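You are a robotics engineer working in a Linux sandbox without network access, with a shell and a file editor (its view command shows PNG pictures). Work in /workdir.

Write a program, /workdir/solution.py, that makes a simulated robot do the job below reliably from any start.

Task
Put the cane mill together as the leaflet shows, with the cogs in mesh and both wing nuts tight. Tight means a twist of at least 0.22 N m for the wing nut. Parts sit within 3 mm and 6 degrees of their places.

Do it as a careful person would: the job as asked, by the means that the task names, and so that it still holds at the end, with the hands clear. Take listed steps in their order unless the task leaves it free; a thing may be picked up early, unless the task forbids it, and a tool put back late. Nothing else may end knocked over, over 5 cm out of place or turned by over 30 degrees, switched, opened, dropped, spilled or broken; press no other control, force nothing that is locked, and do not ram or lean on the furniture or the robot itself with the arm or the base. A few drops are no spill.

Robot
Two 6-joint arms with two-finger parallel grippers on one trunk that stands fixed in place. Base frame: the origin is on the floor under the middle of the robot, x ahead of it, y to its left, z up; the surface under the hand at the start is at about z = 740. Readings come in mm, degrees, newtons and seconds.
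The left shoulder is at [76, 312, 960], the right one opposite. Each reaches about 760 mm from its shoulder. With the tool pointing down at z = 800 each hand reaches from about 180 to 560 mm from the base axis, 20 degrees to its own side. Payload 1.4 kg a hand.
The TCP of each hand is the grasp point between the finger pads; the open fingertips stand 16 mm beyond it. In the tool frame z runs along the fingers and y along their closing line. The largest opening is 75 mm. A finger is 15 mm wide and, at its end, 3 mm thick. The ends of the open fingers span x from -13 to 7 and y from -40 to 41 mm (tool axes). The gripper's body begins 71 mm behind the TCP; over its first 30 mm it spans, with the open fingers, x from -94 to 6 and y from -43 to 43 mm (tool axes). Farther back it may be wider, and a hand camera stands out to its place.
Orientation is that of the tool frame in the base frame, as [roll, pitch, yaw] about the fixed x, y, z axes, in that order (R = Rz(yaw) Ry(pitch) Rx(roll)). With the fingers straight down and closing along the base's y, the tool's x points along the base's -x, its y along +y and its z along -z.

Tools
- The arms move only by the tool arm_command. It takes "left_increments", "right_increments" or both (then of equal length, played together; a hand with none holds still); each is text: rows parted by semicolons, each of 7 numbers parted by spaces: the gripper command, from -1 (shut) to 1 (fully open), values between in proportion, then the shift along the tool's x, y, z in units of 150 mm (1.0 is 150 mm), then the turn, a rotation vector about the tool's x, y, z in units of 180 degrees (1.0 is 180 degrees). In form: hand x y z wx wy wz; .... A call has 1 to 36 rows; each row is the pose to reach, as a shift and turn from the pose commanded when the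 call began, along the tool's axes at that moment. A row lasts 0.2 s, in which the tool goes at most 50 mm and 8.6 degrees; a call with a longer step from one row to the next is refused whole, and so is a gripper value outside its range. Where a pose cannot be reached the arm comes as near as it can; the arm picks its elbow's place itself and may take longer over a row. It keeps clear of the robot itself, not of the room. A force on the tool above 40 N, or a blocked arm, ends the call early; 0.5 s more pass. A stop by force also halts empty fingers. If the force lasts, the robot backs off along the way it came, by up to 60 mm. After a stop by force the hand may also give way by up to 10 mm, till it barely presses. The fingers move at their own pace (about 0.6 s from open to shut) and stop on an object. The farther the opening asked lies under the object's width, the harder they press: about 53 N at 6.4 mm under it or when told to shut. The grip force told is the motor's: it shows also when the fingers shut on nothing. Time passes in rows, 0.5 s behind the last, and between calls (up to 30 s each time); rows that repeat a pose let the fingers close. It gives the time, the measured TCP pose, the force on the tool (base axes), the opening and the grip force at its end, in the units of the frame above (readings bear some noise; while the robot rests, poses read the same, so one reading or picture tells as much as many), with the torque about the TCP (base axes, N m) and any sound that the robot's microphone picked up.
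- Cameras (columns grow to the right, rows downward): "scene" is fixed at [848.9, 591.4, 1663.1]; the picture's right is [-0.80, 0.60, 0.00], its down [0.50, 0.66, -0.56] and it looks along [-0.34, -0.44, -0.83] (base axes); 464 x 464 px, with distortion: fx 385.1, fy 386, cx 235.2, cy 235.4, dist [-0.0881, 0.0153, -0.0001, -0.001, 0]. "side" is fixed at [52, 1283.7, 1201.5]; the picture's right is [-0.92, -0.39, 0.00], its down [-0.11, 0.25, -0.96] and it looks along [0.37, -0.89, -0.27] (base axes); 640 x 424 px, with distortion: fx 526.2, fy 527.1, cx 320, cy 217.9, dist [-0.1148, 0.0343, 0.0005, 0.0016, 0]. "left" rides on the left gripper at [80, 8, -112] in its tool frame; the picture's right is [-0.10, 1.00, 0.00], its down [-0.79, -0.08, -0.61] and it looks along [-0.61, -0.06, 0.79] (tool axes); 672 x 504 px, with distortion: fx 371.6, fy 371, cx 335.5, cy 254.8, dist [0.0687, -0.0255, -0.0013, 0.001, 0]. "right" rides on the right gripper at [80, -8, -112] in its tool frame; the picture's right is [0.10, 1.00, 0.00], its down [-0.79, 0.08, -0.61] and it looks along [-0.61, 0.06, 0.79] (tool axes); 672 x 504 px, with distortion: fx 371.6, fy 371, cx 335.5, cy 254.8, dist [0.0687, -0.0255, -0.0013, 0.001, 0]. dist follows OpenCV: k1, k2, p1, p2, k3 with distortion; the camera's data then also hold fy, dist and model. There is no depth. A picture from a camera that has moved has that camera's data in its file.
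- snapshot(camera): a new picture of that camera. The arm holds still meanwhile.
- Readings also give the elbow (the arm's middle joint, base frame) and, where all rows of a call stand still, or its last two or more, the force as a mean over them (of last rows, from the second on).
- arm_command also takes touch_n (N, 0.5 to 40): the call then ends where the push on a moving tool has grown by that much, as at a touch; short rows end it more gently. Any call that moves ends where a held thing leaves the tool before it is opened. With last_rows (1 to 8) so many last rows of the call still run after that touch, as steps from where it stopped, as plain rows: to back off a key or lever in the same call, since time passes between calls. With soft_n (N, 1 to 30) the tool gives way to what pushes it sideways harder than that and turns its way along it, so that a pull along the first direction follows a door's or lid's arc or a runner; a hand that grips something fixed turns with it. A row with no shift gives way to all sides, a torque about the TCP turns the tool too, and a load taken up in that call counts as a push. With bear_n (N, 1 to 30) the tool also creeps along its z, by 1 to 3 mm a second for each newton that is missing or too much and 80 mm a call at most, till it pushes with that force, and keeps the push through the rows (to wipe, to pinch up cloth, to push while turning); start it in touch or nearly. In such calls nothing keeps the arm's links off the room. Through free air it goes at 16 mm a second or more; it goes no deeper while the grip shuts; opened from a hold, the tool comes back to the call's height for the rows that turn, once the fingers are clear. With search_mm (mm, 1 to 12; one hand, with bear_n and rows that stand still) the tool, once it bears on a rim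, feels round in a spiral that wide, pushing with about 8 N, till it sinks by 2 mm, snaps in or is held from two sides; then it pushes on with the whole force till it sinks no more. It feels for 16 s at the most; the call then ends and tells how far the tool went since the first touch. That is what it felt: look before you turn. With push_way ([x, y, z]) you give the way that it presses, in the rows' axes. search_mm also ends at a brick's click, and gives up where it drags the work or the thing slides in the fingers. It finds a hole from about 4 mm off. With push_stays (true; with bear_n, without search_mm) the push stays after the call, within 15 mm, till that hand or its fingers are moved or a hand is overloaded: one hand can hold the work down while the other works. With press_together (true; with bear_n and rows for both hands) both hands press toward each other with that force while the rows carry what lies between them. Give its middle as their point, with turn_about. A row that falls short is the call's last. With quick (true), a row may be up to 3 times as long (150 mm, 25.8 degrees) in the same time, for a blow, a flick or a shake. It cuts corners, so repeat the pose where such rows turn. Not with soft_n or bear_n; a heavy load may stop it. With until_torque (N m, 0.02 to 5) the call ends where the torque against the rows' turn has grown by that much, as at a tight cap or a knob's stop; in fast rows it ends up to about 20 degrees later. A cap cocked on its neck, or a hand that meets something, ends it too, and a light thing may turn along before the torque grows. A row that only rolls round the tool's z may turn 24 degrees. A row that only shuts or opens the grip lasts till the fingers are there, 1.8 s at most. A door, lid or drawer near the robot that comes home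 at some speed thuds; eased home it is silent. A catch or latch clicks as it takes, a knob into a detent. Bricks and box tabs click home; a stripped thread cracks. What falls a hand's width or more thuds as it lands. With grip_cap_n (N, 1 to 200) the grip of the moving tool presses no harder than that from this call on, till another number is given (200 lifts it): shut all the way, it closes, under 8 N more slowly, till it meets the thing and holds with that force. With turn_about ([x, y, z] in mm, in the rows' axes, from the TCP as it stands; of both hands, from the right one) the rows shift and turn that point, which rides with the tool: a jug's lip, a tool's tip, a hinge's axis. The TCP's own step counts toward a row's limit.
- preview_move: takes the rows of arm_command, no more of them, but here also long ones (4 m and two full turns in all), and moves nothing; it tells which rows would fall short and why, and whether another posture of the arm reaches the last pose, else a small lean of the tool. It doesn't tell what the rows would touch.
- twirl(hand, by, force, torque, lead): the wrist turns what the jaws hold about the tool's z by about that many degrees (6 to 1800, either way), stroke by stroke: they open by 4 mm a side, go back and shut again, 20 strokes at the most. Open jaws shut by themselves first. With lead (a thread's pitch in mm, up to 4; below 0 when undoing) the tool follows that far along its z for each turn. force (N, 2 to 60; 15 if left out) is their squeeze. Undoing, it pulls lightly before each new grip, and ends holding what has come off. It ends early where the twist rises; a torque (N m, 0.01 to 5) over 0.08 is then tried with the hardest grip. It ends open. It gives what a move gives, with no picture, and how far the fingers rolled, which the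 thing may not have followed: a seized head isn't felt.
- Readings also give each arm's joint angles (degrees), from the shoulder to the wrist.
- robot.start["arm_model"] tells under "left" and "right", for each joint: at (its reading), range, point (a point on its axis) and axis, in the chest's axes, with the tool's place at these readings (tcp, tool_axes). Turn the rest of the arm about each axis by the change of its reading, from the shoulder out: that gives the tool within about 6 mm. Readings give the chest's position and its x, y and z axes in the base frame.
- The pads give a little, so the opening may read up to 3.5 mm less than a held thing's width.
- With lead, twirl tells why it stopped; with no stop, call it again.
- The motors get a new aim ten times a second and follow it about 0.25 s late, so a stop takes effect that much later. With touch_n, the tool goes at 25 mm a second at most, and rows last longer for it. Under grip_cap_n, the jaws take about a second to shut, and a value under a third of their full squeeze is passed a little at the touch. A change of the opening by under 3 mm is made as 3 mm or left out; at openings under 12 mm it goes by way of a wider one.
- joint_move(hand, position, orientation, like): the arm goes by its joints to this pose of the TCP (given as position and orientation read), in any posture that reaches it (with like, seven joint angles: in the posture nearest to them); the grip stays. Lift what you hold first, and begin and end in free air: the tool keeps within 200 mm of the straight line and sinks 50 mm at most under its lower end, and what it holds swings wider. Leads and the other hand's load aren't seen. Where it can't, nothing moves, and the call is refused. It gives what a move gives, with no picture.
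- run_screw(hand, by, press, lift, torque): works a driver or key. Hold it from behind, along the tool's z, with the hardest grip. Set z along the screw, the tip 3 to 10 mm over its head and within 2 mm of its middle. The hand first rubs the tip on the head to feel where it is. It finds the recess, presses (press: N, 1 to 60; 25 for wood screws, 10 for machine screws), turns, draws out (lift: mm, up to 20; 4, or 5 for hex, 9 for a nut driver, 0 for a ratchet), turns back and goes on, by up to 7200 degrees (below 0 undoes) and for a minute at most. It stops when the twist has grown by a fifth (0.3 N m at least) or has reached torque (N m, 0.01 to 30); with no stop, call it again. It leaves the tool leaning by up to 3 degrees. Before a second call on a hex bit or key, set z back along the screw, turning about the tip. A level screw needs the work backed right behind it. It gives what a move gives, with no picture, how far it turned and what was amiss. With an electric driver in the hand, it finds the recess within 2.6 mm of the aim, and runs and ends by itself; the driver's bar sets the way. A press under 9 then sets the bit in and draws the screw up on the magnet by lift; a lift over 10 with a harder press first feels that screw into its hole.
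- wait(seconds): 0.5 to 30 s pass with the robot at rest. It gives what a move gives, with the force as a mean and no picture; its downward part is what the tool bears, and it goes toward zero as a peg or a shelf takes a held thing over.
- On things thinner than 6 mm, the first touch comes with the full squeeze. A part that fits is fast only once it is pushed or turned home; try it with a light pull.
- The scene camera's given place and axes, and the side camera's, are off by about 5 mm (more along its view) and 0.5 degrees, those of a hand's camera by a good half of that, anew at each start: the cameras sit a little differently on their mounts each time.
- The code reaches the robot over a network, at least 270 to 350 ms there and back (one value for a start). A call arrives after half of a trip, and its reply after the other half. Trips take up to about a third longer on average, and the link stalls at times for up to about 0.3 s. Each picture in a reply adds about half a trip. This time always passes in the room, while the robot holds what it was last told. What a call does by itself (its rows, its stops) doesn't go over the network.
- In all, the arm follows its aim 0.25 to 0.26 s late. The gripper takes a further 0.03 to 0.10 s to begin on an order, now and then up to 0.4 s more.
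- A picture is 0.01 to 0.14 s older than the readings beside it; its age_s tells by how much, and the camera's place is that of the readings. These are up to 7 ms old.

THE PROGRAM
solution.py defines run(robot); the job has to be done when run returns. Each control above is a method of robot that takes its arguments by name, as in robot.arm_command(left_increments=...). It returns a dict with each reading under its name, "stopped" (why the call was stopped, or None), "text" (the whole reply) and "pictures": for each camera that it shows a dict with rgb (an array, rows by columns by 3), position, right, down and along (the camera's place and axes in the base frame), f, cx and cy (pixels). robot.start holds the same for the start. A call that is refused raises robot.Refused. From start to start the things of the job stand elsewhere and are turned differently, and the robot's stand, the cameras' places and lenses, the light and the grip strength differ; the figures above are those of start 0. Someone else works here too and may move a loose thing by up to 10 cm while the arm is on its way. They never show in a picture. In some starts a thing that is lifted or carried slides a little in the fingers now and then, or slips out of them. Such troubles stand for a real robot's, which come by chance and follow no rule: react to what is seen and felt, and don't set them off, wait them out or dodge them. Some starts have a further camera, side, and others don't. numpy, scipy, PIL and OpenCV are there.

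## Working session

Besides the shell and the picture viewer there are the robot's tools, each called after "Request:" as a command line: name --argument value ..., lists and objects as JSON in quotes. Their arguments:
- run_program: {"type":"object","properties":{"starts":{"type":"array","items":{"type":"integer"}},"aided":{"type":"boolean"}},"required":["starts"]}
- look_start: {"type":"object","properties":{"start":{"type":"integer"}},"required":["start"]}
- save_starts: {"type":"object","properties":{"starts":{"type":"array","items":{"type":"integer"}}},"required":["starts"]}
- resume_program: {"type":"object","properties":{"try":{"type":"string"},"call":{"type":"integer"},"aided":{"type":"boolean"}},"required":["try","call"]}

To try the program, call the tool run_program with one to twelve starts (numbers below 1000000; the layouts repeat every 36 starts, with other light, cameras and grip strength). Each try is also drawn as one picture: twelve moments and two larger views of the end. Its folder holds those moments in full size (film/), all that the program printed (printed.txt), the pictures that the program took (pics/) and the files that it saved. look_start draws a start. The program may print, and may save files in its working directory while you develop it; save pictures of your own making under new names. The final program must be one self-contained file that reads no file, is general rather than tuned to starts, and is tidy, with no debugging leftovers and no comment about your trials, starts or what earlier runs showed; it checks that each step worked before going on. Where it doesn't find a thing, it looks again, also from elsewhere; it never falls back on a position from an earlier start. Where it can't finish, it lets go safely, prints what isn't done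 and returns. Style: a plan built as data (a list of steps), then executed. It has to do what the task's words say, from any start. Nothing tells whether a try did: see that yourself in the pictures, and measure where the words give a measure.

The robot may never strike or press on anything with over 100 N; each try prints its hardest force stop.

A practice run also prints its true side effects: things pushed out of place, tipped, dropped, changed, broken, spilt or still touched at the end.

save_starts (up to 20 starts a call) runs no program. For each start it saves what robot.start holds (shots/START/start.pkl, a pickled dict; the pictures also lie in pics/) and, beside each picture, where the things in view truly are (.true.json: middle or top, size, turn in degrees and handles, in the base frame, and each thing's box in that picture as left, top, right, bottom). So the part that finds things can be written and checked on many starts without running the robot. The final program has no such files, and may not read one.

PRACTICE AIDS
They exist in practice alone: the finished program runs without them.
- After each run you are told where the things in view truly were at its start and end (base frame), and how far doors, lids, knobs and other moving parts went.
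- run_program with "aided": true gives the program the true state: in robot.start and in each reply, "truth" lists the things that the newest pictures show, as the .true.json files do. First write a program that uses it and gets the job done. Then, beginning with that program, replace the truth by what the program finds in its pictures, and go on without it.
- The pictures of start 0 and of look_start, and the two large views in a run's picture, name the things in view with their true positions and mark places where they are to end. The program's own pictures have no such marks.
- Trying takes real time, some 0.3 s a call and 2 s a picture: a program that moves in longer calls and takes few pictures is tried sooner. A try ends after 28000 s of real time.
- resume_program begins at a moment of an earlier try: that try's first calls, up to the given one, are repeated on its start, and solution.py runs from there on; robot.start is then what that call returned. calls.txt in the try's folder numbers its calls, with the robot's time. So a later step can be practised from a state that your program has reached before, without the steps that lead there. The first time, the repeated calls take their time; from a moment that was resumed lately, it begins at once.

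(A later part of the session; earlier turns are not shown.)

```bash
cd /workdir; cat src/j_*.py src/k_*.py src/l_*.py src/m_*.py src/y_*.py
```

```text
# ---------------------------------------------------------------------------- taking a thing

TIP, PAD = (0, 0, 9), (-3, 0, 1)        # places between the fingers, in the tool's frame
SQUARE = (0, 90, 180, 270)


class Grip(NamedTuple):
    """A way to hold a thing: its point lies at the pad, across the width."""
    point: tuple
    width: float
    pad: tuple
    headings: tuple = tuple(range(0, 360, 10))      # of the hand, in the thing's frame
    cost: float = 0.0

    def tool(self, heading, pitch):
        """The tool's pose in the thing's frame."""
        R = aimed(heading, pitch)
        return Pose(self.point - R @ self.pad, R)


GRIPS = {
    "bush": [Grip((0, 0, 17), 28, TIP)],
    "side roller": [Grip((0, 0, 104), 12, PAD)],
    "drive roller": [Grip((0, 0, 106), 12, PAD)],
    "post": [Grip((0, 0, 56), 30, PAD, SQUARE), Grip((0, 0, 68), 30, PAD, SQUARE, 1)],
    "beam": [Grip((x, 0, 11), 44, TIP, (0, 180), abs(x) / 30) for x in (-85, -70, -55, -40, 0, 40, 55, 70, 85)],
    "guide": [Grip((0, 0, 48), 66, PAD, (90, 270)), Grip((0, 0, 48), 14, PAD, (0, 180))],
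    "strainer": [Grip((0, 0, 18), 44, TIP), Grip((0, 0, 21), 44, TIP, cost=1)],
    "crank": [Grip((0, 0, 14), 26, TIP, (0, 180)), Grip((0, 0, 22.5), 26, TIP, (90, 270), 2),
              Grip((60, 0, 9), 16, TIP, (0, 180), 3)],
    "grip": [Grip((0, 0, 26), 25, PAD)],
    "wing nut": [Grip((0, 0, 10), 16.4, TIP, (0, 180))],
}


class Hold(NamedTuple):
    """A plan for one hand to carry a thing: the tool in the thing's frame, and where the thing goes."""
    cost: float
    arm: Arm
    thing: Thing
    grip: Grip
    tool: Pose
    goal: Pose


def gape(width, spare):
    return min(75.0, width + 2 * spare)


def plan_hold(cell, arm, thing, start, goal, rise=20.0, let_go=0.0):
    """The best way for this arm to take the thing at start and lower it from rise to let_go mm over the goal."""
    ends, others = (start, goal.shifted(UP * let_go)), cell.besides(thing)

    @functools.lru_cache(None)
    def strain(end, grip, heading, pitch):
        tool = ends[end] @ grip.tool(heading, pitch)
        if abs(tool.R[2, 1]) > 0.12 or tool.R[2, 2] > -0.3 or tool.R[2, 0] > 0.65:
            return np.inf
        *_, lean, roll = unchain(tool.shifted(-arm.shoulder))
        if abs(roll) > HIGHEST[5] + 5:
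            return np.inf
        room = min(arm.room(tool.shifted(UP * height)) for height in (0, rise + 18 - let_go if end else 50))
        return np.inf if room < 1 else 30 / (room + 1) + abs(roll) / 40 + abs(lean) / 25 + 2.2 * abs(tool.R[2, 0] / tool.R[2, 2])

    @functools.lru_cache(None)
    def squeeze(end, grip, heading, pitch):
        balls, tool = hand_balls(2 * round(gape(grip.width, 5) / 2), arm.side), grip.tool(heading, pitch)
        if (thing.model.gaps(tool(balls[:, :3])) - balls[:, 3] - 6 * (balls[:, 2] < -60)).min() < 1:
            return np.inf
        postures = [arm.posture_for((ends[end] @ tool).shifted(UP * height)) for height in (0, 12, 25, 45)]
        gap = cell.clearances(arm, postures, others, gape(grip.width, 4 if end else 8), tips=False).min()
        return np.inf if gap < 1.5 else 24 / min(gap, 12) - 2

    ways, period = [], PERIODS.get(thing.kind, 10)
    for grip, pitch in itertools.product(GRIPS[thing.kind], range(-180, 180, 5)):
        for heading in grip.headings:
            first = grip.cost + strain(0, grip, heading, pitch)
            for spin in range(0, 360, period) if first < np.inf else ():
                cost = first + strain(1, grip, (heading + spin) % 360, pitch)
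                ways += [(cost, grip, heading, pitch, spin)] * int(cost < np.inf)
    best, least = None, np.inf
    for cost, grip, heading, pitch, spin in sorted(ways, key=lambda way: way[0]):
        if cost < least:
            cost += squeeze(0, grip, heading, pitch)
        if cost < least:
            cost += squeeze(1, grip, (heading + spin) % 360, pitch)
        if cost < least:
            best, least = Hold(cost, arm, thing, grip, grip.tool(heading, pitch), goal @ upright(0, 0, 0, spin)), cost
    return best


def close_on(arm, goal):
    """From just over it, brings the open fingers to the goal pose."""
    arm.aim(TIP, goal(TIP), 1.5)
    for short in (2.0, 0.3, 0.0):
        if arm.tool(TIP)[2] - goal(TIP)[2] > 1.3:
            arm.sink(TIP, goal(TIP) + UP * short, free=short > 1)


def take(cell, hold):
    """Goes over the thing, looks at it from near, grips it and lifts it."""
    arm, thing, width = hold.arm, hold.thing, hold.grip.width
    others, spin = cell.besides(thing), thing.kind in PERIODS or thing.pose.tilt > 45

    def over(height):
        return (thing.pose @ hold.tool).shifted(UP * height)

    cell.make_way(arm, [over(0)])
    cell.go(arm, cell.way_out(arm, over(60), gape(width, 14)), opening=gape(width, 14), rest=2)
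    support = pin_down(cell.picture(arm), thing, others, 8, 8 * spin)
    if support < 0.3:
        raise Trouble(f"the {thing.kind} is not where it was")
    arm.slide(over(25), opening=gape(width, 8), rest=2)
    fit([cell.picture(arm)], [thing], others, {thing: loose(2, 2, 2, 0.2, 0.2, 2 * spin)}, (4, 3, 2, 1.5, 1, 1))
    arm.slide(over(10), 40, rest=2)
    close_on(arm, over(0))
    grasp = arm.tool.inv() @ thing.pose
    arm.grip(0)
    if abs(arm.width - width + 1) > 3.5:
        raise Trouble(f"the fingers missed the {thing.kind}")
    point = grasp(hold.grip.point)
    if len(hold.grip.headings) <= len(SQUARE):
        grasp = grasp.turned_about(point, turn(np.degrees(np.cross(grasp.R @ hold.tool.R[:, 1], (0, 1, 0)))))
    arm.held, arm.grasp = thing, grasp.shifted((0, -point[1], 0))
    arm.slide(arm.tool.shifted(UP * 48), 40, learn=False)


# ----------------------------------------------------------------------------- fitting a part

class Step(NamedTuple):
    """One piece of work on one part."""
    name: str
    work: Callable
    kind: str
    place: Pose             # in the bed's frame
    entry: float = 0.0      # how far over its place the part begins to go in
    onto: tuple = ()        # the earlier steps whose parts it meets, from the first to the last
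    rise: float = 0.0       # how far over its place it has to come along, if that is higher
    let_go: float = 0.0     # how far over its place it may be let go
    twist: float = 0.0      # how far it is turned to the right before it is let go
    hands: tuple = ("left", "right")


YAW_PLAY = {"post": 2.0, "side roller": 3.0, "drive roller": 1.5, "guide": 0.7, "beam": 0.3, "crank": 1.0}


def shifted_goal(cell, step, goal, which=0):
    """The goal, moved along with one of the parts that the thing has to meet."""
    if not step.onto:
        return goal
    part, mouth = cell.built[step.onto[which]], goal.p + UP * step.entry
    move = part.pose @ part.seat.inv()
    return goal.nudged(np.r_[(move(mouth) - mouth)[:2], 0, 0, 0, move.yaw * (step.kind == "crank")])


def receivers(cell, step):
    """The parts that the step has to meet, and how far each may have moved."""
    parts = [cell.built[name] for name in step.onto]
    return {part: loose(0.5, 0.5, 0.3, *[0.05 if part.kind == "beam" else 0.4] * 2,
                        {"beam": 0.3, "bush": 0}.get(part.kind, 3)) for part in parts}


def lowest_hold(cell, arm, goal, entry):
    """How far over the goal the hand has to let go so that it touches nothing."""
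    heights = np.arange(0, entry, 1.0)[:12]
    postures = [arm.posture_for(goal.shifted(UP * height) @ arm.grasp.inv()) for height in heights]
    return heights[np.argmax(np.r_[cell.clearances(arm, postures)[:-1] > 0, True])]


def feel_in(cell, arm, step, seat, groping):
    """From just over its place, lowers the held thing into it; tells whether it got to the bottom."""
    mouth, goal, entry = shifted_goal(cell, step, seat), shifted_goal(cell, step, seat, -1), step.entry
    foot, floor = arm.grasp.p, lowest_hold(cell, arm, goal, entry)
    yaw_within, under = YAW_PLAY.get(step.kind), arm.grasp(arm.grasp.inv().p * (0.6, 0, 0) * (step.kind == "beam"))

    def height():
        return arm.tool(foot)[2] - goal.p[2]

    miss = arm.aim(foot, mouth.p + UP * entry, 0.7, *([(mouth @ arm.grasp.inv()).yaw, yaw_within] if yaw_within else []))
    note("aimed", miss, floor, mouth)
    arm.sink(foot, mouth.p + UP * (entry - 3))
    note("sunk", mouth)
    arm.press(Push(-5 * UP, under))
    note("pressed", mouth)
    if groping and height() > entry - 4.5:
        arm.send([arm.sent] * 2, bear_n=4, search_mm=5, push_way=list(-arm.tool.R[2]))
        note("searched", mouth)
    for force in (3, 6):
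        if floor + 2 < height() < entry - 4.5:
            arm.slide(goal.shifted(UP * (floor - 2)) @ arm.grasp.inv(), 45, push=Push(-force * UP, under), learn=False)
            note("home", goal)
    return height() < min(floor + 4, entry - 4.5)


def let_go(cell, arm, pose):
    """Opens the fingers as far as there is room, and rises till the camera shows the thing."""
    thing, spares = arm.held, (10, 8, 6, 4)
    roomy = [cell.clearances(arm, [arm.posture], opening=gape(arm.width, spare), tips=False)[0] > 3 for spare in spares]
    arm.held, thing.pose = None, pose
    arm.slacken(gape(arm.width, spares[np.argmax(roomy[:-1] + [True])]))
    top = thing.pose(thing.model.corners)[:, 2].max()
    arm.slide(arm.tool.shifted(UP * max(top + 30 - arm.tool.p[2], 25)), 50, rest=2, learn=False)


def bring(cell, arm, step, goal):
    """Carries the held thing to over its goal, with the other hand's camera looking on."""
    thing, rise = arm.held, max(step.rise, step.entry)
    ends = [goal.shifted(UP * height) @ arm.grasp.inv() for height in (rise + 22, 0)]
    cell.make_way(arm, ends)
    cell.go(arm, cell.way_out(arm, ends[0]), rest=2)
    cell.watch(arm, ends, [Thing(thing.kind, goal.shifted(UP * (step.entry + 10))), *receivers(cell, step)])
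    cell.look(arm)
    note("staged", goal)


def check_seat(cell, arm, thing, goal, entry):
    """Looks where the thing has come to rest; tells whether that is the goal."""
    views, found = cell.look(arm), []
    for rise in (0, 4, 8, entry):
        thing.pose = goal.shifted(UP * rise)
        fit(views, [thing], cell.things, {thing: loose(1, 1, 2, 1, 1, 3 * (thing.kind in PERIODS))}, (4, 3, 2, 1.5, 1, 1))
        found.append((edge_support(views, thing, cell.things)[0] + 0.08 * (rise == 0), thing.pose))
    support, thing.pose = max(found, key=lambda pair: pair[0])
    miss = thing.pose.minus(goal)
    note("left", miss, tuple(pair[0] for pair in found))
    return support > 0.25 and norm(miss[:3]) < 3.5 and norm(miss[3:]) < 7


def put(cell, arm, step, seat):
    """Carries the held thing to its seat, fits it there, lets go and looks how it sits."""
    thing = arm.held

    def over(height):
        return shifted_goal(cell, step, seat).shifted(UP * height) @ arm.grasp.inv()

    bring(cell, arm, step, seat)
    if step.rise or norm((arm.tool.p - over(0).p)[:2]) > 10:
        arm.slide(over(max(step.rise, step.entry) + 12), 30, rest=2, learn=False)
    for count in range(6):
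        arm.slide(over(step.entry + 10), 30, rest=2, learn=False)
        cell.look(arm, receivers(cell, step))
        note("looked", shifted_goal(cell, step, seat), *[thing.pose.minus(thing.seat) for thing in receivers(cell, step)])
        if feel_in(cell, arm, step, seat, count >= 2):
            break
        arm.slide(over(step.entry + 20), 40, learn=False)
    else:
        raise Trouble(f"the {thing.kind} does not go into its place")
    goal = shifted_goal(cell, step, seat, -1)
    if step.twist:
        arm.follow(arm.arc(arm.tool, goal.p, -step.twist, 35), Push(-4 * UP, arm.grasp.p), learn=False)
        goal = seat = Pose(goal.p, rot_z((arm.tool @ arm.grasp).yaw))
        note("twisted", goal)
    let_go(cell, arm, goal)
    if not check_seat(cell, arm, thing, goal, step.entry):
        raise Trouble(f"the {thing.kind} does not sit in its place")
    thing.seat, cell.built[step.name] = seat, thing


# ------------------------------------------------------------- setting a part down on the way

def resting_places(cell, thing, stance):
    """Poses in this stance, turned in various ways, on free table near the middle."""
    others, skin = cell.besides(thing), thing.model.skin(9)
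    spots = sorted(itertools.product(range(330, 640, 20), range(-440, 441, 40)),
                   key=lambda spot: norm(np.subtract(spot, cell.bed.pose((0, -155, 0))[:2]) * (1.5, 1)))
    period = PERIODS.get(thing.kind, 30) if stance.tilt < 1 else 360
    for yaw in range(0, period, 30):
        turned = upright(0, 0, TABLE, cell.bed.pose.yaw + yaw) @ stance
        for spot in spots:
            pose = turned.shifted((*(spot - turned(thing.model.middle)[:2]), 0))
            points = pose(skin)
            if points[:, 0].min() > NEAR_EDGE + 25 and all(
                    other.model.gaps(other.pose.inv()(points)).min() > 28 for other in others):
                yield pose
                break


def plan_carry(cell, step, things):
    """The next carry that takes one of the things to the step's place, or nearer to that by a stop on the table."""
    def best(thing, start, goals):
        holds = [plan_hold(cell, cell.arms[hand], thing, start, *goal) for hands, *goal in goals for hand in hands]
        return min(filter(None, holds), key=lambda hold: hold.cost, default=None)

    goals = [(step.hands, cell.bed.pose @ step.place, max(step.rise, step.entry), step.let_go)]
    direct = min(filter(None, [best(thing, thing.pose, goals) for thing in things]), key=lambda hold: hold.cost, default=None)
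    if direct:
        return direct, True
    for thing in things:
        stops = [(best(thing, pose, goals), pose) for pose in resting_places(cell, thing, Pose())]
        for _, pose in sorted((stop for stop in stops if stop[0]), key=lambda stop: stop[0].cost):
            hold = best(thing, thing.pose, [(cell.arms, pose)])
            if hold:
                return hold, False
    raise Trouble(f"no hand can carry the {step.kind} to its place")


def set_down(cell, arm, goal):
    """Carries the held thing to the goal on the table and lets go of it there."""
    thing, tool = arm.held, goal @ arm.grasp.inv()
    cell.make_way(arm, [tool])
    cell.go(arm, cell.way_out(arm, tool.shifted(UP * 40)))
    arm.slide(tool.shifted(UP * 14), 50, learn=False)
    arm.slide(tool.shifted(UP * -2), 15, push=Push(-1.5 * UP), learn=False)
    note("down", goal)
    let_go(cell, arm, goal)
    note("rests", pin_down(cell.picture(arm), thing, cell.besides(thing), 8, 8), thing.pose.minus(goal))


def fit_part(cell, step):
    """Takes a part of the step's kind and builds it in."""
    for _ in range(4):
        hold, direct = plan_carry(cell, step, sorted(cell.loose(step.kind), key=lambda thing: thing.pose.p[0])[:3])
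        note("plan", direct, hold.arm.name, hold.cost, (hold.goal @ hold.tool).R[:, 2] * 10, hold.grip.point)
        take(cell, hold)
        note("took", hold.arm.width, np.array(hold.arm.reply[hold.arm.name + "_wrist_force"]), hold.arm.grasp.inv().p - hold.tool.p)
        checkpoint(step.name + "_held", goal=hold.goal)
        if direct:
            return put(cell, hold.arm, step, hold.goal)
        set_down(cell, hold.arm, hold.goal)
    raise Trouble(f"the {step.kind} cannot be brought to its place")


# ---------------------------------------------------------------------- tightening a wing nut
# The hand cannot stand upright over a rod. It leans and goes round the rod, a quarter turn at a
# time, holding the nut by its hub and by the ends of its wings in turn.

NUT_GAPE, NUT_SQUEEZE = 58.0, 22.0


def watch_nut(cell, arm, nut, axis):
    """Finds the nut's height and how it is turned; returns how well the picture confirms that."""
    views, found = cell.look(arm), []
    start = upright(*axis[:2], nut.pose.p[2], nut.pose.yaw)
    for lag in (0, 15, 30, -15, 50, 70, 90, -40, -65):
        nut.pose = start @ upright(0, 0, 0, lag)
        fit(views, [nut], cell.things, {nut: loose(0.6, 0.6, 1, 0, 0, 8)}, (6, 4, 3, 2, 1.5, 1))
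        found.append((edge_support(views, nut, cell.things)[0] - 0.0005 * abs(lag), nut.pose))
        if found[-1][0] > 0.55:
            break
    support, nut.pose = max(found, key=lambda pair: pair[0])
    return support


def tighten(cell, step):
    """Runs a wing nut down its rod until it is tight."""
    arm, nut, axis = cell.arms[step.hands[0]], cell.built[step.onto[0]], cell.bed.pose(step.place.p)
    last = np.degrees(np.arctan2(*(axis - arm.shoulder)[1::-1])) - 50

    def hand(heading, pitch, rise=0.0):
        grip = Grip((0, 0, max(nut.pose.p[2] - axis[2] + 8.5, 9.5) + rise), 0, TIP)
        return upright(*axis, heading) @ grip.tool(0, pitch)

    def first():
        return last + 22 + (nut.pose.yaw - last - 22) % 90

    def heading():
        return wrap(arm.tool.yaw + 180)

    pitch = next((pitch for pitch in range(15, 40, 3)
                  if min(arm.room(hand(last + turned, pitch, 5)) for turned in (0, 112)) > 8), 40)
    cell.other(arm).watching = False
    cell.make_way(arm, [hand(last + turned, pitch) for turned in (0, 55, 110)])
    cell.go(arm, hand(first(), pitch, 40), opening=NUT_GAPE, rest=2)
    watch_nut(cell, arm, nut, axis)
    arm.slide(hand(first(), pitch), 30, rest=2, learn=False)
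    for count in range(40):
        expected = nut.pose.yaw
        support = watch_nut(cell, arm, nut, axis)
        start, near = first(), nut.pose.p[2] < axis[2] + 1.2
        if abs(start - heading()) > 6:
            arm.follow(arm.arc(hand(heading(), pitch), axis, start - heading(), 60), learn=False)
        start = heading()
        postures = arm.arc(hand(start, pitch), axis, last - start, 20 if near else 55)
        stopped = arm.follow([arm.posture] * 4 + postures, learn=False, opening=0, grip_cap_n=NUT_SQUEEZE,
                             until_torque=0.3, quick=not near)
        note("stroke", count, support, wrap(nut.pose.yaw - expected), nut.pose.p - axis, start, heading(), arm.width,
             (arm.sent - arm.posture - arm.bias)[3:], np.array(arm.reply[arm.name + "_moment"]) * 100, arm.tool(TIP) - axis, stopped and stopped[:100])
        nut.pose = nut.pose.turned_about(axis, rot_z(heading() - start)).shifted(UP * (heading() - start) / 240)
        if stopped and near:
            checkpoint(step.name + "_seated")
            for twist in (0.2, 0.35, 0.5):
                arm.press(Push(twist=-twist))
                note("twist", twist, heading(), arm.width, (arm.sent - arm.posture - arm.bias)[3:], np.array(arm.reply[arm.name + "_moment"]) * 100)
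            arm.slacken(NUT_GAPE)
            expected = nut.pose.yaw
            note("after", watch_nut(cell, arm, nut, axis), wrap(nut.pose.yaw - expected), nut.pose.p - axis)
            break
        arm.follow([arm.posture] + arm.arc(hand(heading(), pitch), axis, first() - heading(), 70),
                   learn=False, opening=NUT_GAPE, quick=True, rest=2)
    else:
        raise Trouble("the wing nut does not get tight")
    arm.slide(arm.tool.shifted(UP * 35), 50, learn=False, grip_cap_n=200)
    nut.seat, cell.built[step.name] = nut.pose, nut


# ---------------------------------------------------------------------------------- the plan

LEFT, MIDDLE, RIGHT = HOLES
PLAN = [
    Step("strainer", fit_part, "strainer", upright(*RECESS, -9), 9, let_go=3),
    Step("left lower bush", fit_part, "bush", upright(LEFT, 0, -11.3), 11.3, let_go=4),
    Step("middle lower bush", fit_part, "bush", upright(MIDDLE, 0, -11.3), 11.3, let_go=4),
    Step("right lower bush", fit_part, "bush", upright(RIGHT, 0, -11.3), 11.3, let_go=4),
    Step("right post", fit_part, "post", upright(RODS[1], 0, 0), 114),
    Step("left post", fit_part, "post", upright(RODS[0], 0, 0), 114),
    Step("right roller", fit_part, "side roller", upright(RIGHT, 0, -8, 15), 15, ("right lower bush",)),
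    Step("drive roller", fit_part, "drive roller", upright(MIDDLE, 0, -8), 15, ("middle lower bush",)),
    Step("left roller", fit_part, "side roller", upright(LEFT, 0, -8, 15), 15, ("left lower bush",)),
    Step("guide", fit_part, "guide", upright(26, -44, 0), 10),
    Step("beam", fit_part, "beam", upright(0, 0, 82), 32, rise=56),
    Step("right wing nut", fit_part, "wing nut", upright(RODS[1], 0, 109, 160), 5, twist=90, hands=("right",)),
    Step("right wing nut tight", tighten, "wing nut", upright(RODS[1], 0, 100), onto=("right wing nut",), hands=("right",)),
    Step("left wing nut", fit_part, "wing nut", upright(RODS[0], 0, 109, 115), 5, twist=90, hands=("left",)),
    Step("left wing nut tight", tighten, "wing nut", upright(RODS[0], 0, 100), onto=("left wing nut",), hands=("left",)),
    Step("right upper bush", fit_part, "bush", upright(RIGHT, 0, 88.5), 16.5, ("right roller", "beam"), let_go=4),
    Step("middle upper bush", fit_part, "bush", upright(MIDDLE, 0, 88.5), 49.5, ("drive roller", "beam"), let_go=4),
    Step("left upper bush", fit_part, "bush", upright(LEFT, 0, 88.5), 16.5, ("left roller", "beam"), let_go=4),
    Step("crank", fit_part, "crank", upright(0, 0, 122), 16, ("drive roller",)),
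    Step("grip", fit_part, "grip", upright(118, 0, 134), 31, ("crank",)),
]
```

```bash
cd /workdir; cat solution.py dev/harness.py dev/x2.py dev/lib.py dev/t3.py dev/t6.py dev/fake.py dev/ed.py dev/lg.py dev/vw.py
```

```text
exec(open('/workdir/dev/lib.py').read());exec(open('/workdir/dev/harness.py').read());exec(open('/workdir/dev/x2.py').read())
def run(robot):
    cell=Cell(Counted(robot))
    def f():
        survey(cell);say('survey',cell.robot.n,cell.bed.pose.p,len(cell.things),[k for k,n,_ in STOCK if len(cell.loose(k))<n-(k=='side roller')]);checkpoint('survey');steps(cell)
    guarded(cell,f)
"""logging around the source pieces; exec'd into the solution namespace"""
import time,pickle,traceback,sys
LOG=[];T0=time.time()
_send,_snap=Arm.send,Arm.snapshot
def send(self,commands,opening=None,**o):
    q0=self.posture;r=_send(self,commands,opening,**o)
    p=self.reply;n=self.name
    LOG.append(dict(k='move',arm=n,t=p['t'],rows=len(commands),q0=q0,q=self.posture,sent=self.sent,ways=self.ways.copy(),bias=self.bias.copy(),band=self.band.copy(),width=self.width,held=self.held and self.held.kind,tool=self.tool.p,toolR=self.tool.R,
      force=p.get(n+'_mean force',p[n+'_wrist_force']),moment=p[n+'_moment'],text=[l for l in p['text'].split('\n') if not l.startswith(('left_','right_','chest','t:','left joints','right joints'))],caller=[f.name for f in traceback.extract_stack(limit=5)[:-1]],call=self.robot.n))
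    for k in p:
        if 'reach' in k or 'sound' in k or 'heard' in k: print('!!',k,p[k])
    if r:print('      stopped',r[:90],[v for k,v in p.items() if 'first touch' in k])
    return r
def snapshot(self):
    v=_snap(self)
    for e in [e for e in LOG if 'view' in e][:-20]:freeze(e)
    LOG.append(dict(k='view',arm=self.name,view=v,q=self.posture,width=self.width,call=self.robot.n,t=self.reply['t'],mount=(self.mount.p,self.mount.R),p0=(v.pose.p,v.pose.R),caller=[f.name for f in traceback.extract_stack(limit=5)[:-1]]));return v
def freeze(e):
    v=e.pop('view');e.update(p=v.pose.p,R=v.pose.R,things=getattr(v,'things',None))
Arm.send,Arm.snapshot=send,snapshot
class Counted:
    def __init__(s,r):s.r=r;s.n=0;s.start=r.start;s.Refused=r.Refused
    def __getattr__(s,k):
        f=getattr(s.r,k)
        def g(**a):
            s.n+=1;return f(**a)
        return g
def dump(cell):
    out=[]
    for e in LOG:
        e=dict(e)
        if 'view' in e:freeze(e)
        out.append(e)
    pickle.dump(dict(log=out,arms={n:dict(errors=a.errors) for n,a in cell.arms.items()},things=[(t.kind,t.pose.p,t.pose.R) for t in cell.things],bed=cell.bed and (cell.bed.pose.p,cell.bed.pose.R)),open('log.pkl','wb'))
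    print('real',round(time.time()-T0),'cpu',round(time.process_time()),'MB',__import__('resource').getrusage(0).ru_maxrss//1000)

_fit=fit
def fit(views,things,scene,spreads,reaches,rider=None):
    r=_fit(views,things,scene,spreads,reaches,rider)
    for v in views:
        d=dict(getattr(v,'td',{}));d.update({id(t):(t.kind,t.pose.p,t.pose.R) for t in things});v.td=d;v.things=list(d.values())
    return r
def say(*a):print(*[np.round(x,1) if isinstance(x,(np.ndarray,float,np.floating)) else x for x in a])
def _pk(v):return ('P',v.p,v.R) if isinstance(v,Pose) else v
def _up(v):return Pose(v[1],v[2]) if isinstance(v,tuple) and v and isinstance(v[0],str) and v[0]=='P' else v
def save(cell,name,**more):
    T=cell.things;A={n:{k:_pk(v) for k,v in a.__dict__.items() if k not in('robot','reply','held')}|{'held':T.index(a.held) if a.held else None} for n,a in cell.arms.items()}
    pickle.dump(dict(call=cell.robot.n,built={k:T.index(t) for k,t in cell.built.items()},things=[{k:_pk(v) for k,v in t.__dict__.items() if k!='model' and not isinstance(v,Thing)} for t in T],arms=A,more={k:_pk(v) for k,v in more.items()}),open(f'cp_{name}.pkl','wb'))
def restore(robot,path):
    S=pickle.load(open(glob.glob(path)[0],'rb'));robot=Counted(robot);robot.n=S['call'];c=Cell.__new__(Cell);c.robot=robot;c.dice=np.random.default_rng(1);c.things=[];c.arms={}
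    for d in S['things']:
        t=Thing(d['kind'],None);t.__dict__.update({k:_up(v) for k,v in d.items()});c.things.append(t)
    c.bed=c.things[0];c.built={k:c.things[i] for k,i in S['built'].items()}
    for n,d in S['arms'].items():
        a=c.arms[n]=Arm.__new__(Arm);a.__dict__.update({k:_up(v) for k,v in d.items()});a.robot=robot;a.held=None if d['held'] is None else c.things[d['held']];a.read(robot.start)
    return c,{k:_up(v) for k,v in S['more'].items()}
_print=print
def print(*a):
    with open('notes.txt','a') as f:_print(*a,file=f)
CELL=[]
def note(what,*a):
    cell=CELL[0];B=cell.bed.pose.R;out=[]
    for x in a:
        if isinstance(x,Pose):
            arm=[r for r in cell.arms.values() if r.held][0];d=(arm.tool@arm.grasp).minus(x);out+=[np.r_[d[:3]@B],np.r_[d[3:]@B],'F',np.array(arm.reply[arm.name+'_wrist_force'])]
        elif isinstance(x,np.ndarray):out.append(x)
        elif isinstance(x,tuple):out+=[round(float(y),2) for y in x]
        else:out.append(x)
    say('   ',cell.robot.n,round(max(r.reply['t'] for r in cell.arms.values())),what,*out)
_cinit=Cell.__init__
def cinit(self,robot):_cinit(self,robot);CELL[:]=[self]
Cell.__init__=cinit
_restore=restore
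def restore(robot,path):
    c,M=_restore(robot,path);CELL[:]=[c];return c,M
def checkpoint(name,**more):save(CELL[0],name.replace(' ','_'),**more)
def guarded(cell,f):
    try:f()
    except Trouble as t:say('TROUBLE',t,cell.robot.n)
    except Exception:print(traceback.format_exc())
    finally:dump(cell)
def start_no():
    import re;m=re.search(r'start(\d+)',os.getcwd());return int(m.group(1)) if m else -1
STEP={s.name:s for s in PLAN}
def steps(cell,first=None,last=None):
    N=[s.name for s in PLAN]
    for step in PLAN[N.index(first) if first else 0:N.index(last)+1 if last else None]:
        if step.name in cell.built:continue
        say(step.name)
        for k in range(3):
            try:step.work(cell,step);break
            except Trouble as t:
                say('TROUBLE',t,cell.robot.n)
                if k==2 or any(a.held for a in cell.arms.values()):raise
        checkpoint(step.name)
"""loads the source pieces as one namespace"""
import glob,sys,os
os.environ.setdefault('OPENBLAS_NUM_THREADS','1')
for _f in sorted(glob.glob('/workdir/src/[a-y]_*.py')): exec(compile(open(_f).read(),_f,'exec'),globals())
sys.path.insert(0,'/workdir/dev')
import pickle
from mont import mont
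np.set_printoptions(suppress=True,linewidth=200,precision=2)
def overlay(view,things,scene=None,s=2,crop=None,cols=None,pad=25,size=None):
    allp=[]
    for t in things:
        p,tn,w=visible_edges(view,t,scene or things)
        allp.append(view.project(t.pose(p))[0])
    if crop=='auto':
        a=np.vstack(allp) if sum(map(len,allp)) else np.array([[300,200.]]);c=(a.min(0)+a.max(0))/2;r=(a.max(0)-a.min(0)).max()/2+pad;crop=(c[0]-r,c[1]-r,c[0]+r,c[1]+r)
    x0,y0,x1,y1=crop or (0,0,*view.size)
    if size: s=size/(x1-x0)
    M=np.array([[s,0,-x0*s],[0,s,-y0*s]],float)
    im=cv2.warpAffine(np.ascontiguousarray(view.rgb[:,:,::-1]),M,(int(round((x1-x0)*s)),int(round((y1-y0)*s))),flags=cv2.INTER_CUBIC)
    for k,uv in enumerate(allp):
        for u in uv: cv2.circle(im,tuple(int(v) for v in (u-[x0,y0])*s*16),16,(cols or [(255,0,255),(255,255,0),(0,255,255)])[k%len(cols or 'abc')],-1,cv2.LINE_AA,4)
    return im
def dimfit(views,build,D,free,cams=None,reaches=(4,3,2,1.5,1,1,.8,.8),prior=3.0,camsig=(1,.2),verbose=True,poses=None):
    """build(D)->list of things (or build(D,i) per view); fits D[free] and camera poses"""
    P0=[v.pose for v in views];D0=dict(D);n=len(free);nc=len(views) if cams else 0
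    for reach in reaches:
        T=build(D);Td=[build({**D,k:D[k]+1e-3}) for k in free]
        H=np.zeros((n+6*nc,)*2);g=np.zeros(n+6*nc);res=[]
        for i,v in enumerate(views):
            Ti=T[i] if isinstance(T[0],list) else T;Tdi=[x[i] if isinstance(T[0],list) else x for x in Td]
            for j,t in enumerate(Ti):
                if getattr(t,'passive',False):continue
                p,tn,w=t.model.edges(t.pose.inv()(v.pose.p));k=w>0;P=t.pose(p);k[k]=v.shows(P[k],Ti)
                if k.sum()<3:continue
                uv,nn,off,conf=match_edges(v,P[k],tn[k]@t.pose.R.T,reach);sl=edge_slopes(v,P[k],nn)
                J=np.zeros((k.sum(),n+6*nc))
                for a,x in enumerate(Tdi):
                    p2=x[j].pose(x[j].model.edges(x[j].pose.inv()(v.pose.p))[0])
                    if len(p2)==len(P):
                        d=(p2[k]-P[k])/1e-3
                        if len(d) and abs(d).max()<20:J[:,a]=(d*sl).sum(1)
                if cams:J[:,n+6*i:n+6*i+6]=-step_slopes(sl,P[k],v.pose.p)
                W=w[k]*conf/(1+(off/(0.5*reach))**2)**2/0.5**2
                H+=J.T@(J*W[:,None]);g+=J.T@(W*off);res.append(off[conf>.5])
        pw=np.r_[np.full(n,prior**-2.),np.tile([camsig[0]**-2.]*3+[camsig[1]**-2.]*3,nc)]
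        e=np.r_[[D[k]-D0[k] for k in free],np.ravel([v.pose.minus(p) for v,p in zip(views,P0)][:nc])]
        H+=np.diag(pw);d=np.linalg.solve(H,g-pw*e)
        for a,k in enumerate(free):D[k]+=d[a]
        for i in range(nc):views[i].pose=views[i].pose.nudged(d[n+6*i:n+6*i+6])
    sd=np.sqrt(np.diag(np.linalg.inv(H)))
    if verbose:print('med|res|',np.median(abs(np.concatenate(res))).round(3),' '.join(f'{k}={D[k]:.2f}({s:.2f})' for k,s in zip(free,sd)))
    return D
import json
def load(run):
    d=glob.glob(f'/workdir/runs/{run}')[0];D=pickle.load(open(d+'/log.pkl','rb'));D['dir']=d
    D['views']=[e for e in D['log'] if e['k']=='view'];D['moves']=[e for e in D['log'] if e['k']=='move']
    fs=sorted((f for f in glob.glob(d+'/pics/*.png') if not os.path.basename(f).startswith('000') and ('left' in f or 'right' in f)),key=lambda f:int(os.path.basename(f).split('_')[0]))
    for e,f in zip(D['views'][::-1],fs[::-1]):e['file']=f
    return D
def getview(D,e):
    f=e['file'];p=json.load(open(f[:-3]+'json'));p['rgb']=cv2.imread(f)[:,:,::-1]
    v=View(p);v.pose=Pose(e['p'],e['R']);v.screens=[(hand_model(round(e['width'])),Pose(*e['mount']).inv(),1.5)];return v
def things_of(L): return [Thing(k,Pose(p,R)) for k,p,R in L if k in MODELS]
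NAMES={'brass bush':'bush','long drive roller':'drive roller','side roller':'side roller','mill post':'post','green top beam':'beam','cane guide':'guide','juice strainer':'strainer','red crank':'crank','crank grip':'grip'}
def truth(s,bed=None):
    T=json.load(open(f'/workdir/shots/{s%36}/pics/000_scene.true.json'));T=T.get('things',T);out=[]
    W=(bed@upright(520,40,774,-90).inv()) if bed else Pose()
    for t in T:
        k=NAMES[t['name']];p=upright(*t['centre'][:2],t['foot_top_z'][0],t['yaw'])
        if k=='crank':p=p@upright(-57.5,0,0)
        out.append(Thing(k,W@p))
    R=[t for t in out if t.kind=='drive roller']
    if R: out.append(Thing('rack',R[0].pose@upright(0,0,-6,90)))
    return out
def survey_views(D):
    V=[]
    for e in D['views']:
        v=getview(D,e)
        if abs(v.on_level([[336,120]],774)[0][1])>220:V.append(v)
    return V
from fake import *
import time
exec(open('x2.py').read())
for s in map(int,sys.argv[1:]):
    c=Cell(Fake(s));c.bed=Thing('bed',upright(520,40,774,-90));c.things=[c.bed]+truth(s)+[Thing('wing nut',upright(330,-250-60*k,740,s*37+50*k)) for k in (0,1)];o=[];t0=time.time()
    for step in PLAN:
        if step.work is tighten:continue
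        k=step.kind
        for _ in range(3):
            t1=time.time()
            try:h,direct=plan_carry(c,step,sorted(c.loose(k),key=lambda t:t.pose.p[0])[:3])
            except Trouble:
                o.append(k[:3]+' NONE');t=c.loose(k)[0];t.seat=t.pose=c.bed.pose@step.place;break
            t=h.thing;z=(t.pose@h.tool).R;y=(h.goal@h.tool).R;hd=lambda R:np.degrees(np.arctan2(-R[0,1],R[1,1]))
            o.append('%s%s%s p%.0f %.0f>%.0f c%.0f %s'%(k[:3],GRIPS[k].index(h.grip),h.arm.name[0],np.degrees(np.arcsin(-z[2,0])),hd(z),hd(y),h.cost,'' if direct else 'STOP%s %.0fs'%(h.goal.p.round(),time.time()-t1)))
            t.pose=h.goal
            if direct:t.seat=h.goal;break
    print(s,round(time.time()-t0),' | '.join(o))
from fake import *
os.chdir('/tmp')
exec(open('/workdir/dev/harness.py').read());exec(open('/workdir/dev/x2.py').read());print=_print
c=Cell(Counted(Fake(4)));c.bed=Thing('bed',upright(520,40,774,-90));c.things=[c.bed]+truth(4)+[Thing('wing nut',upright(330,-300-60*k,740,50*k)) for k in (0,1)];L,R=c.arms.values()
for a in (L,R):c.go(a,Pose((370,400*a.side,970),aimed(0,5)))
import lib;lib.pin_down=lambda *a:1;lib.fit=lambda *a:0;lib.find_slide=lambda *a:0;lib.note=note;lib.checkpoint=checkpoint;lib.edge_support=lambda *a:(.7,99)
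_g=Arm.grip
def grip(s,o,**k):_g(s,W[0] if o==0 else o)
Arm.grip=grip;W=[0];_t=take
def take(c,h):W[0]=h.grip.width;_t(c,h)
lib.take=take
for i in map(int,sys.argv[1:]):
    try:steps(c,PLAN[i].name,PLAN[i].name)
    except Trouble as t:print(t)
"""a kinematic stand-in for the robot, for dry runs"""
from lib import *
class Fake:
    class Refused(Exception):pass
    def __init__(s,n):
        s.start=pickle.load(open(f'/workdir/shots/{n}/start.pkl','rb'));s.r=dict(s.start);s.rows=0;s.calls=0
        s.cmd={h:Pose(s.r[h+'_position'],Rotation.from_euler('xyz',s.r[h+'_orientation'],degrees=True).as_matrix()) for h in('left','right')}
    def arm_command(s,**a):
        for h in s.cmd:
            if h+'_increments' in a:
                rows=np.array([r.split() for r in a[h+'_increments'].split(';')],float);s.rows+=len(rows);s.calls+=1
                P=[Pose(r[1:4]*150,turn(r[4:]*180)) for r in rows]
                for x,y in zip([Pose()]+P,P):
                    d=y.minus(x)/(3 if a.get('quick') else 1);assert norm(d[:3])<50 and norm(d[3:])<8.6
                s.cmd[h]=s.cmd[h]@P[-1];s.r[h+'_position']=list(s.cmd[h].p);s.r[h+'_orientation']=Rotation.from_matrix(s.cmd[h].R).as_euler('xyz',degrees=True);s.r[h+'_width']=(rows[-1,0]+1)*37.5
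        s.r.update(stopped=None,text='');return dict(s.r)
    def snapshot(s,camera): return s.start
import os;os.chdir('/workdir')
def sub(f,a,b,n=1):
    s=open(f).read();assert s.count(a)>=1,(f,a);open(f,'w').write(s.replace(a,b,n))
def between(f,a,b,new):
    s=open(f).read();i=s.index(a);j=s.index(b,i) if b else len(s);open(f,'w').write(s[:i]+new+s[j:])
from lib import *
D=load(sys.argv[1]);a,b=int(sys.argv[2]),int(sys.argv[3]);B=Pose(*D['bed'])
np.set_printoptions(precision=1)
for e in D['log']:
    if a<=e['call']<=b:
        if e['k']=='view':print(e['call'],'view',os.path.basename(e['file']),e['caller'][-2:])
        else:print(e['call'],round(e['t']),e['arm'][0],e['caller'][-2:],e['rows'],'at',B.inv()(e['tool']),'w',e['width'],'lead',e['sent']-e['q'],'bias',e['bias'],'F',np.array(e['force']),*[t[:60] for t in e['text']])
from lib import *
D=load(sys.argv[1]);calls=[int(c) for c in sys.argv[2].split(',')];size=int(sys.argv[3]) if len(sys.argv)>3 else 448;ims=[]
for c in calls:
    e=min(D['views'],key=lambda e:abs(e['call']-c));v=getview(D,e);T=things_of(e['things'] or [])
    im=overlay(v,T,s=size/672) if T and len(sys.argv)<5 else cv2.resize(v.rgb[:,:,::-1],None,fx=size/672,fy=size/672,interpolation=cv2.INTER_AREA);cv2.putText(im,str(e['call']),(4,16),0,.5,(0,255,255),1);ims.append(im)
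n=max(1,1400//size);ims+=[0*ims[0]]*(-len(ims)%n if len(ims)>n else 0)
cv2.imwrite('m0.png',np.vstack([np.hstack(ims[i:i+n]) for i in range(0,len(ims),n)]))
```

```bash
cd /workdir; ls runs | tail -30; ls runs/024_start36 | head -80; cat runs/024_start36/notes.txt | cut -c1-220 | tail -75
```

```text
018_start13
018_start24
018_start30
018_start33
018_start4
018_start7
019_start33
019_start4
019_start7
020_start13
020_start2
020_start30
020_start33
020_start4
020_start9
021_start13
021_start30
021_start33
021_start4
021_start9
022_start33
023_start33
024_start36
024_start40
024_start45
024_start49
024_start56
024_start59
024_start66
024_start69
calls.txt
cp_beam.pkl
cp_beam_held.pkl
cp_drive_roller.pkl
cp_drive_roller_held.pkl
cp_guide.pkl
cp_guide_held.pkl
cp_left_lower_bush.pkl
cp_left_lower_bush_held.pkl
cp_left_post.pkl
cp_left_post_held.pkl
cp_left_roller.pkl
cp_left_roller_held.pkl
cp_left_wing_nut.pkl
cp_left_wing_nut_held.pkl
cp_middle_lower_bush.pkl
cp_middle_lower_bush_held.pkl
cp_right_lower_bush.pkl
cp_right_lower_bush_held.pkl
cp_right_post.pkl
cp_right_post_held.pkl
cp_right_roller.pkl
cp_right_roller_held.pkl
cp_right_wing_nut.pkl
cp_right_wing_nut_held.pkl
cp_right_wing_nut_tight.pkl
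cp_right_wing_nut_tight_seated.pkl
cp_strainer.pkl
cp_strainer_held.pkl
cp_survey.pkl
film
film.png
log.pkl
notes.txt
pics
printed.txt
solution.py
    512 1170 plan True left 8.2 [ 3.9  1.6 -9.1] 0.0 0.0 10.0
    525 1200 took 15.8 [-0.4 -0.1 -2.3] [-0.8 -0.   0.5]
    529 1211 staged [ 3.5 -0.4 25.6] [-0.   0.1 -0.7] F [-3.4  1.3 -0.3]
    532 1214 looked [ 1.5 -1.1 14.3] [ 0.1 -0.  -0.2] F [ 3.1 -1.8  0.4]
    535 1223 aimed 0.6 0.0 [ 0.9  1.1 14.7] [ 0.7  0.8 -0.2] F [ 0.2  0.1 -1. ]
    536 1225 sunk [0.5 0.  4.9] [-0.4  1.2 -0.2] F [ 0.5 -0.5  3.6]
    537 1227 pressed [ 1.4 -1.  -1.6] [-1.2  1.3 -0.4] F [-1.8  0.9  5.4]
    538 1231 twisted [-0.7 -2.6 -1.9] [ 1.1  1.  -0. ] F [-3.4  1.   4.9]
    542 1235 left [ 0.2  0.2 -1.6  0.4  0.2  0.5] 0.7 0.2 0.1 0.2
left wing nut tight
    548 1251 stroke 0 0.6 -0.1 [-0.1  0.1  7.7] 23.2 -68.6 43.5 [1.1 0.8 0.6] [4. 6. 3.] [ 0.1 -0.5 13.1] None
    551 1259 stroke 1 0.6 -0.0 [-0.1  0.1  7.4] 21.4 -68.2 15.5 [1.3 1.7 0.9] [7. 9. 6.] [-0.7  1.8  8.5] None
      stopped stopped in row 8 (left hand): the held thing left the tool; the commanded pose is now the  []
    554 1266 stroke 2 0.6 0.6 [-0.   0.2  7.1] 21.4 -5.7 15.5 [ 0.  -0.1 -0. ] [-1.  0.  1.] [-0.9  1.5  9.3] stopped in row 8 (left hand): the held thing left the tool; the commanded pose is now the measured o
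    558 1273 stroke 3 0.6 69.7 [-0.2  0.   7.1] -24.3 -68.4 15.0 [1.3 0.  1.1] [1. 6. 9.] [ 1.8 -2.6 21.7] None
    561 1281 stroke 4 0.6 5.3 [0.1 0.2 7.1] 21.0 -67.5 15.5 [1.6 0.7 1.4] [ 1. 18.  4.] [-0.2  1.2 13.6] None
    565 1290 stroke 5 0.6 53.9 [0.  0.1 6.9] -7.9 -67.8 43.0 [0.8 0.5 1.2] [ 0. 10.  3.] [ 0.5 -0.4 14.2] None
    569 1299 stroke 6 0.6 10.5 [-0.1  0.1  6.9] 32.2 -68.0 15.2 [1.7 0.5 1.2] [0. 8. 5.] [ 0.5 -0.6 13.7] None
      stopped stopped in row 8 (left hand): the held thing left the tool; the commanded pose is now the  []
    572 1306 stroke 7 0.6 4.7 [0.  0.1 6.4] 22.3 -9.1 15.0 [ 0.  -0.1 -0. ] [-3. -1.  7.] [ 1.7  0.9 14.4] stopped in row 8 (left hand): the held thing left the tool; the commanded pose is now the measured o
    576 1315 stroke 8 0.4 34.0 [-0.  -0.2  6.1] 29.4 -67.9 15.2 [1.6 0.6 1.1] [ 3. 13.  7.] [ 0.7  0.4 12.4] None
    580 1324 stroke 9 0.6 70.0 [-0.   0.   6.3] 2.7 -67.9 43.5 [1.5 0.4 1.1] [-6. 20.  6.] [ 0.7 -0.3 12.7] None
    583 1332 stroke 10 0.5 -0.7 [-0.1  0.1  6.2] 21.6 -67.7 15.2 [1.4 0.8 1.4] [1. 9. 6.] [ 0.6 -0.2 13.1] None
    587 1341 stroke 11 0.6 22.2 [-0.1  0.1  5.9] -45.9 -68.5 15.0 [1.2 0.7 0.8] [ 2. -4.  9.] [ 0.5  0.3 19. ] None
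    591 1351 stroke 12 0.6 21.6 [-0.1  0.1  5.9] 42.9 -67.6 43.5 [1.3 0.1 1.6] [-8. 21.  7.] [ 1.  -1.  18.6] None
    594 1358 stroke 13 0.5 0.4 [-0.2  0.1  5.6] 22.4 -68.1 15.0 [2.  0.3 1.1] [4. 9. 2.] [ 0.8 -0.5 13.5] None
    598 1368 stroke 14 0.7 21.8 [-0.2  0.1  5.2] -45.7 -68.4 15.0 [0.7 0.4 0.8] [7. 4. 4.] [ 0.3  0.1 18. ] None
    602 1378 stroke 15 0.7 21.7 [-0.2  0.2  5.3] 43.1 -67.7 43.0 [ 1.3 -0.2  1.5] [-11.  20.   8.] [ 1.6 -1.8 17.7] None
    605 1385 stroke 16 0.5 0.5 [-0.2  0.2  5. ] 22.4 -68.1 15.2 [1.7 0.6 1.1] [ 0. 13.  8.] [ 0.4  0.  12.2] None
    609 1395 stroke 17 0.6 21.5 [-0.1  0.1  4.6] -46.1 -68.4 15.5 [0.6 0.7 0.8] [ 3. -2.  7.] [ 0.4 -0.2 17.5] None
    613 1404 stroke 18 0.6 21.6 [-0.1  0.1  4.6] 42.9 -67.9 43.2 [ 1.6 -0.1  1.4] [-1.  6.  4.] [ 1.1 -1.8 17.3] None
    616 1412 stroke 19 0.6 0.3 [-0.2  0.1  4.3] 22.4 -67.8 15.2 [1.1 0.9 1.3] [ 5. 10.  6.] [ 0.6  0.4 11.2] None
      stopped stopped in row 7 (left hand): the held thing left the tool; the commanded pose is now the  []
    619 1418 stroke 20 0.6 3.6 [-0.1  0.2  4. ] 22.3 0.5 15.2 [ 0.  -0.1 -0. ] [-3.  0.  2.] [ 1.6  1.7 10.4] stopped in row 7 (left hand): the held thing left the tool; the commanded pose is now the measured o
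    623 1426 stroke 21 0.6 63.6 [-0.2  0.   3.9] -22.1 -68.2 15.0 [0.8 0.1 1.2] [2. 5. 5.] [ 2.4 -2.8 18.6] None
      stopped stopped in row 8 (left hand): the held thing left the tool; the commanded pose is now the  []
    626 1433 stroke 22 0.6 5.0 [-0.1  0.2  3.9] 21.4 -1.1 15.2 [ 0.  -0.1 -0. ] [6. 1. 2.] [ 0.6  1.5 11.4] stopped in row 8 (left hand): the held thing left the tool; the commanded pose is now the measured o
    630 1441 stroke 23 0.5 64.3 [-0.1  0.1  3.9] -21.0 -68.1 15.0 [0.5 0.  1.2] [1. 2. 7.] [ 2.  -2.5 19.4] None
      stopped stopped in row 7 (left hand): the held thing left the tool; the commanded pose is now the  []
    633 1448 stroke 24 0.6 5.2 [0.  0.1 3.8] 21.4 5.2 15.0 [ 0.  -0.1 -0. ] [7. 4. 1.] [ 2.3  1.6 12.2] stopped in row 7 (left hand): the held thing left the tool; the commanded pose is now the measured o
    637 1455 stroke 25 0.4 71.0 [-0.   0.1  4.1] -8.8 -68.4 15.0 [0.7 0.3 1. ] [-1.  4.  5.] [ 1.2 -1.4 17.7] None
      stopped stopped in row 7 (left hand): the held thing left the tool; the commanded pose is now the  []
    640 1462 stroke 26 0.6 3.2 [-0.1  0.1  4.1] 21.5 7.9 15.5 [ 0.  -0.1 -0. ] [-4.  2. -4.] [ 0.6  1.8 11. ] stopped in row 7 (left hand): the held thing left the tool; the commanded pose is now the measured o
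    644 1469 stroke 27 0.6 64.7 [-0.1  0.2  4.7] -14.4 -68.6 15.0 [0.9 0.4 1.4] [2. 5. 6.] [ 0.7  1.2 19.2] None
    648 1479 stroke 28 0.6 25.8 [-0.   0.4  5.4] -44.3 -70.9 15.0 [1.2 0.8 0.7] [ 5. -3. 10.] [ 0.7  5.1 16.9] None
    652 1489 stroke 29 0.1 51.3 [0.  0.1 5.4] -25.0 -76.0 5.0 [-0.1  0.7  0.8] [-14.  63.   5.] [-3.8 14.6 20. ] None
    656 1498 stroke 30 0.1 33.9 [-0.   0.3  5.6] -57.8 -93.9 4.8 [0.5 0.4 0.5] [ 1. -4.  0.] [-11.4  32.9  36. ] None
      stopped it fell short []
      stopped it fell short []
      stopped it fell short []
    663 1510 stroke 31 0.0 0.0 [ 0.  -0.   5.4] 4.0 4.1 0.0 [ 0.  -0.1 -0.1] [3. 4. 5.] [-21.3  38.4  49.3] it fell short
      stopped it fell short []
Traceback (most recent call last):
  File "<string>", line 78, in guarded
  File "solution.py", line 5, in f
    survey(cell);say('survey',cell.robot.n,cell.bed.pose.p,len(cell.things),[k for k,n,_ in STOCK if len(cell.loose(k))<n-(k=='side roller')]);checkpoint('survey');steps(cell)
                                                                                                                                                                    ~~~~~^^^^^^
  File "<string>", line 8, in steps
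  File "/workdir/src/m_nut.py", line 49, in tighten
    arm.follow(arm.arc(hand(heading(), pitch), axis, start - heading(), 60), learn=False)
    ~~~~~~~~~~^^^^^^^^^^^^^^^^^^^^^^^^^^^^^^^^^^^^^^^^^^^^^^^^^^^^^^^^^^^^^^^^^^^^^^^^^^^
  File "/workdir/src/f_arm.py", line 182, in follow
    stopped = self.send(commands + commands[-1:] * rest, **options)
  File "<string>", line 6, in send
  File "/workdir/src/f_arm.py", line 143, in send
    reply = self.robot.arm_command(**{self.name + "_increments": ";".join(lines)}, **options)
  File "<string>", line 26, in g
Refused: row 1 steps farther than a row can; nothing moved

real 2329 cpu 133 MB 358
```

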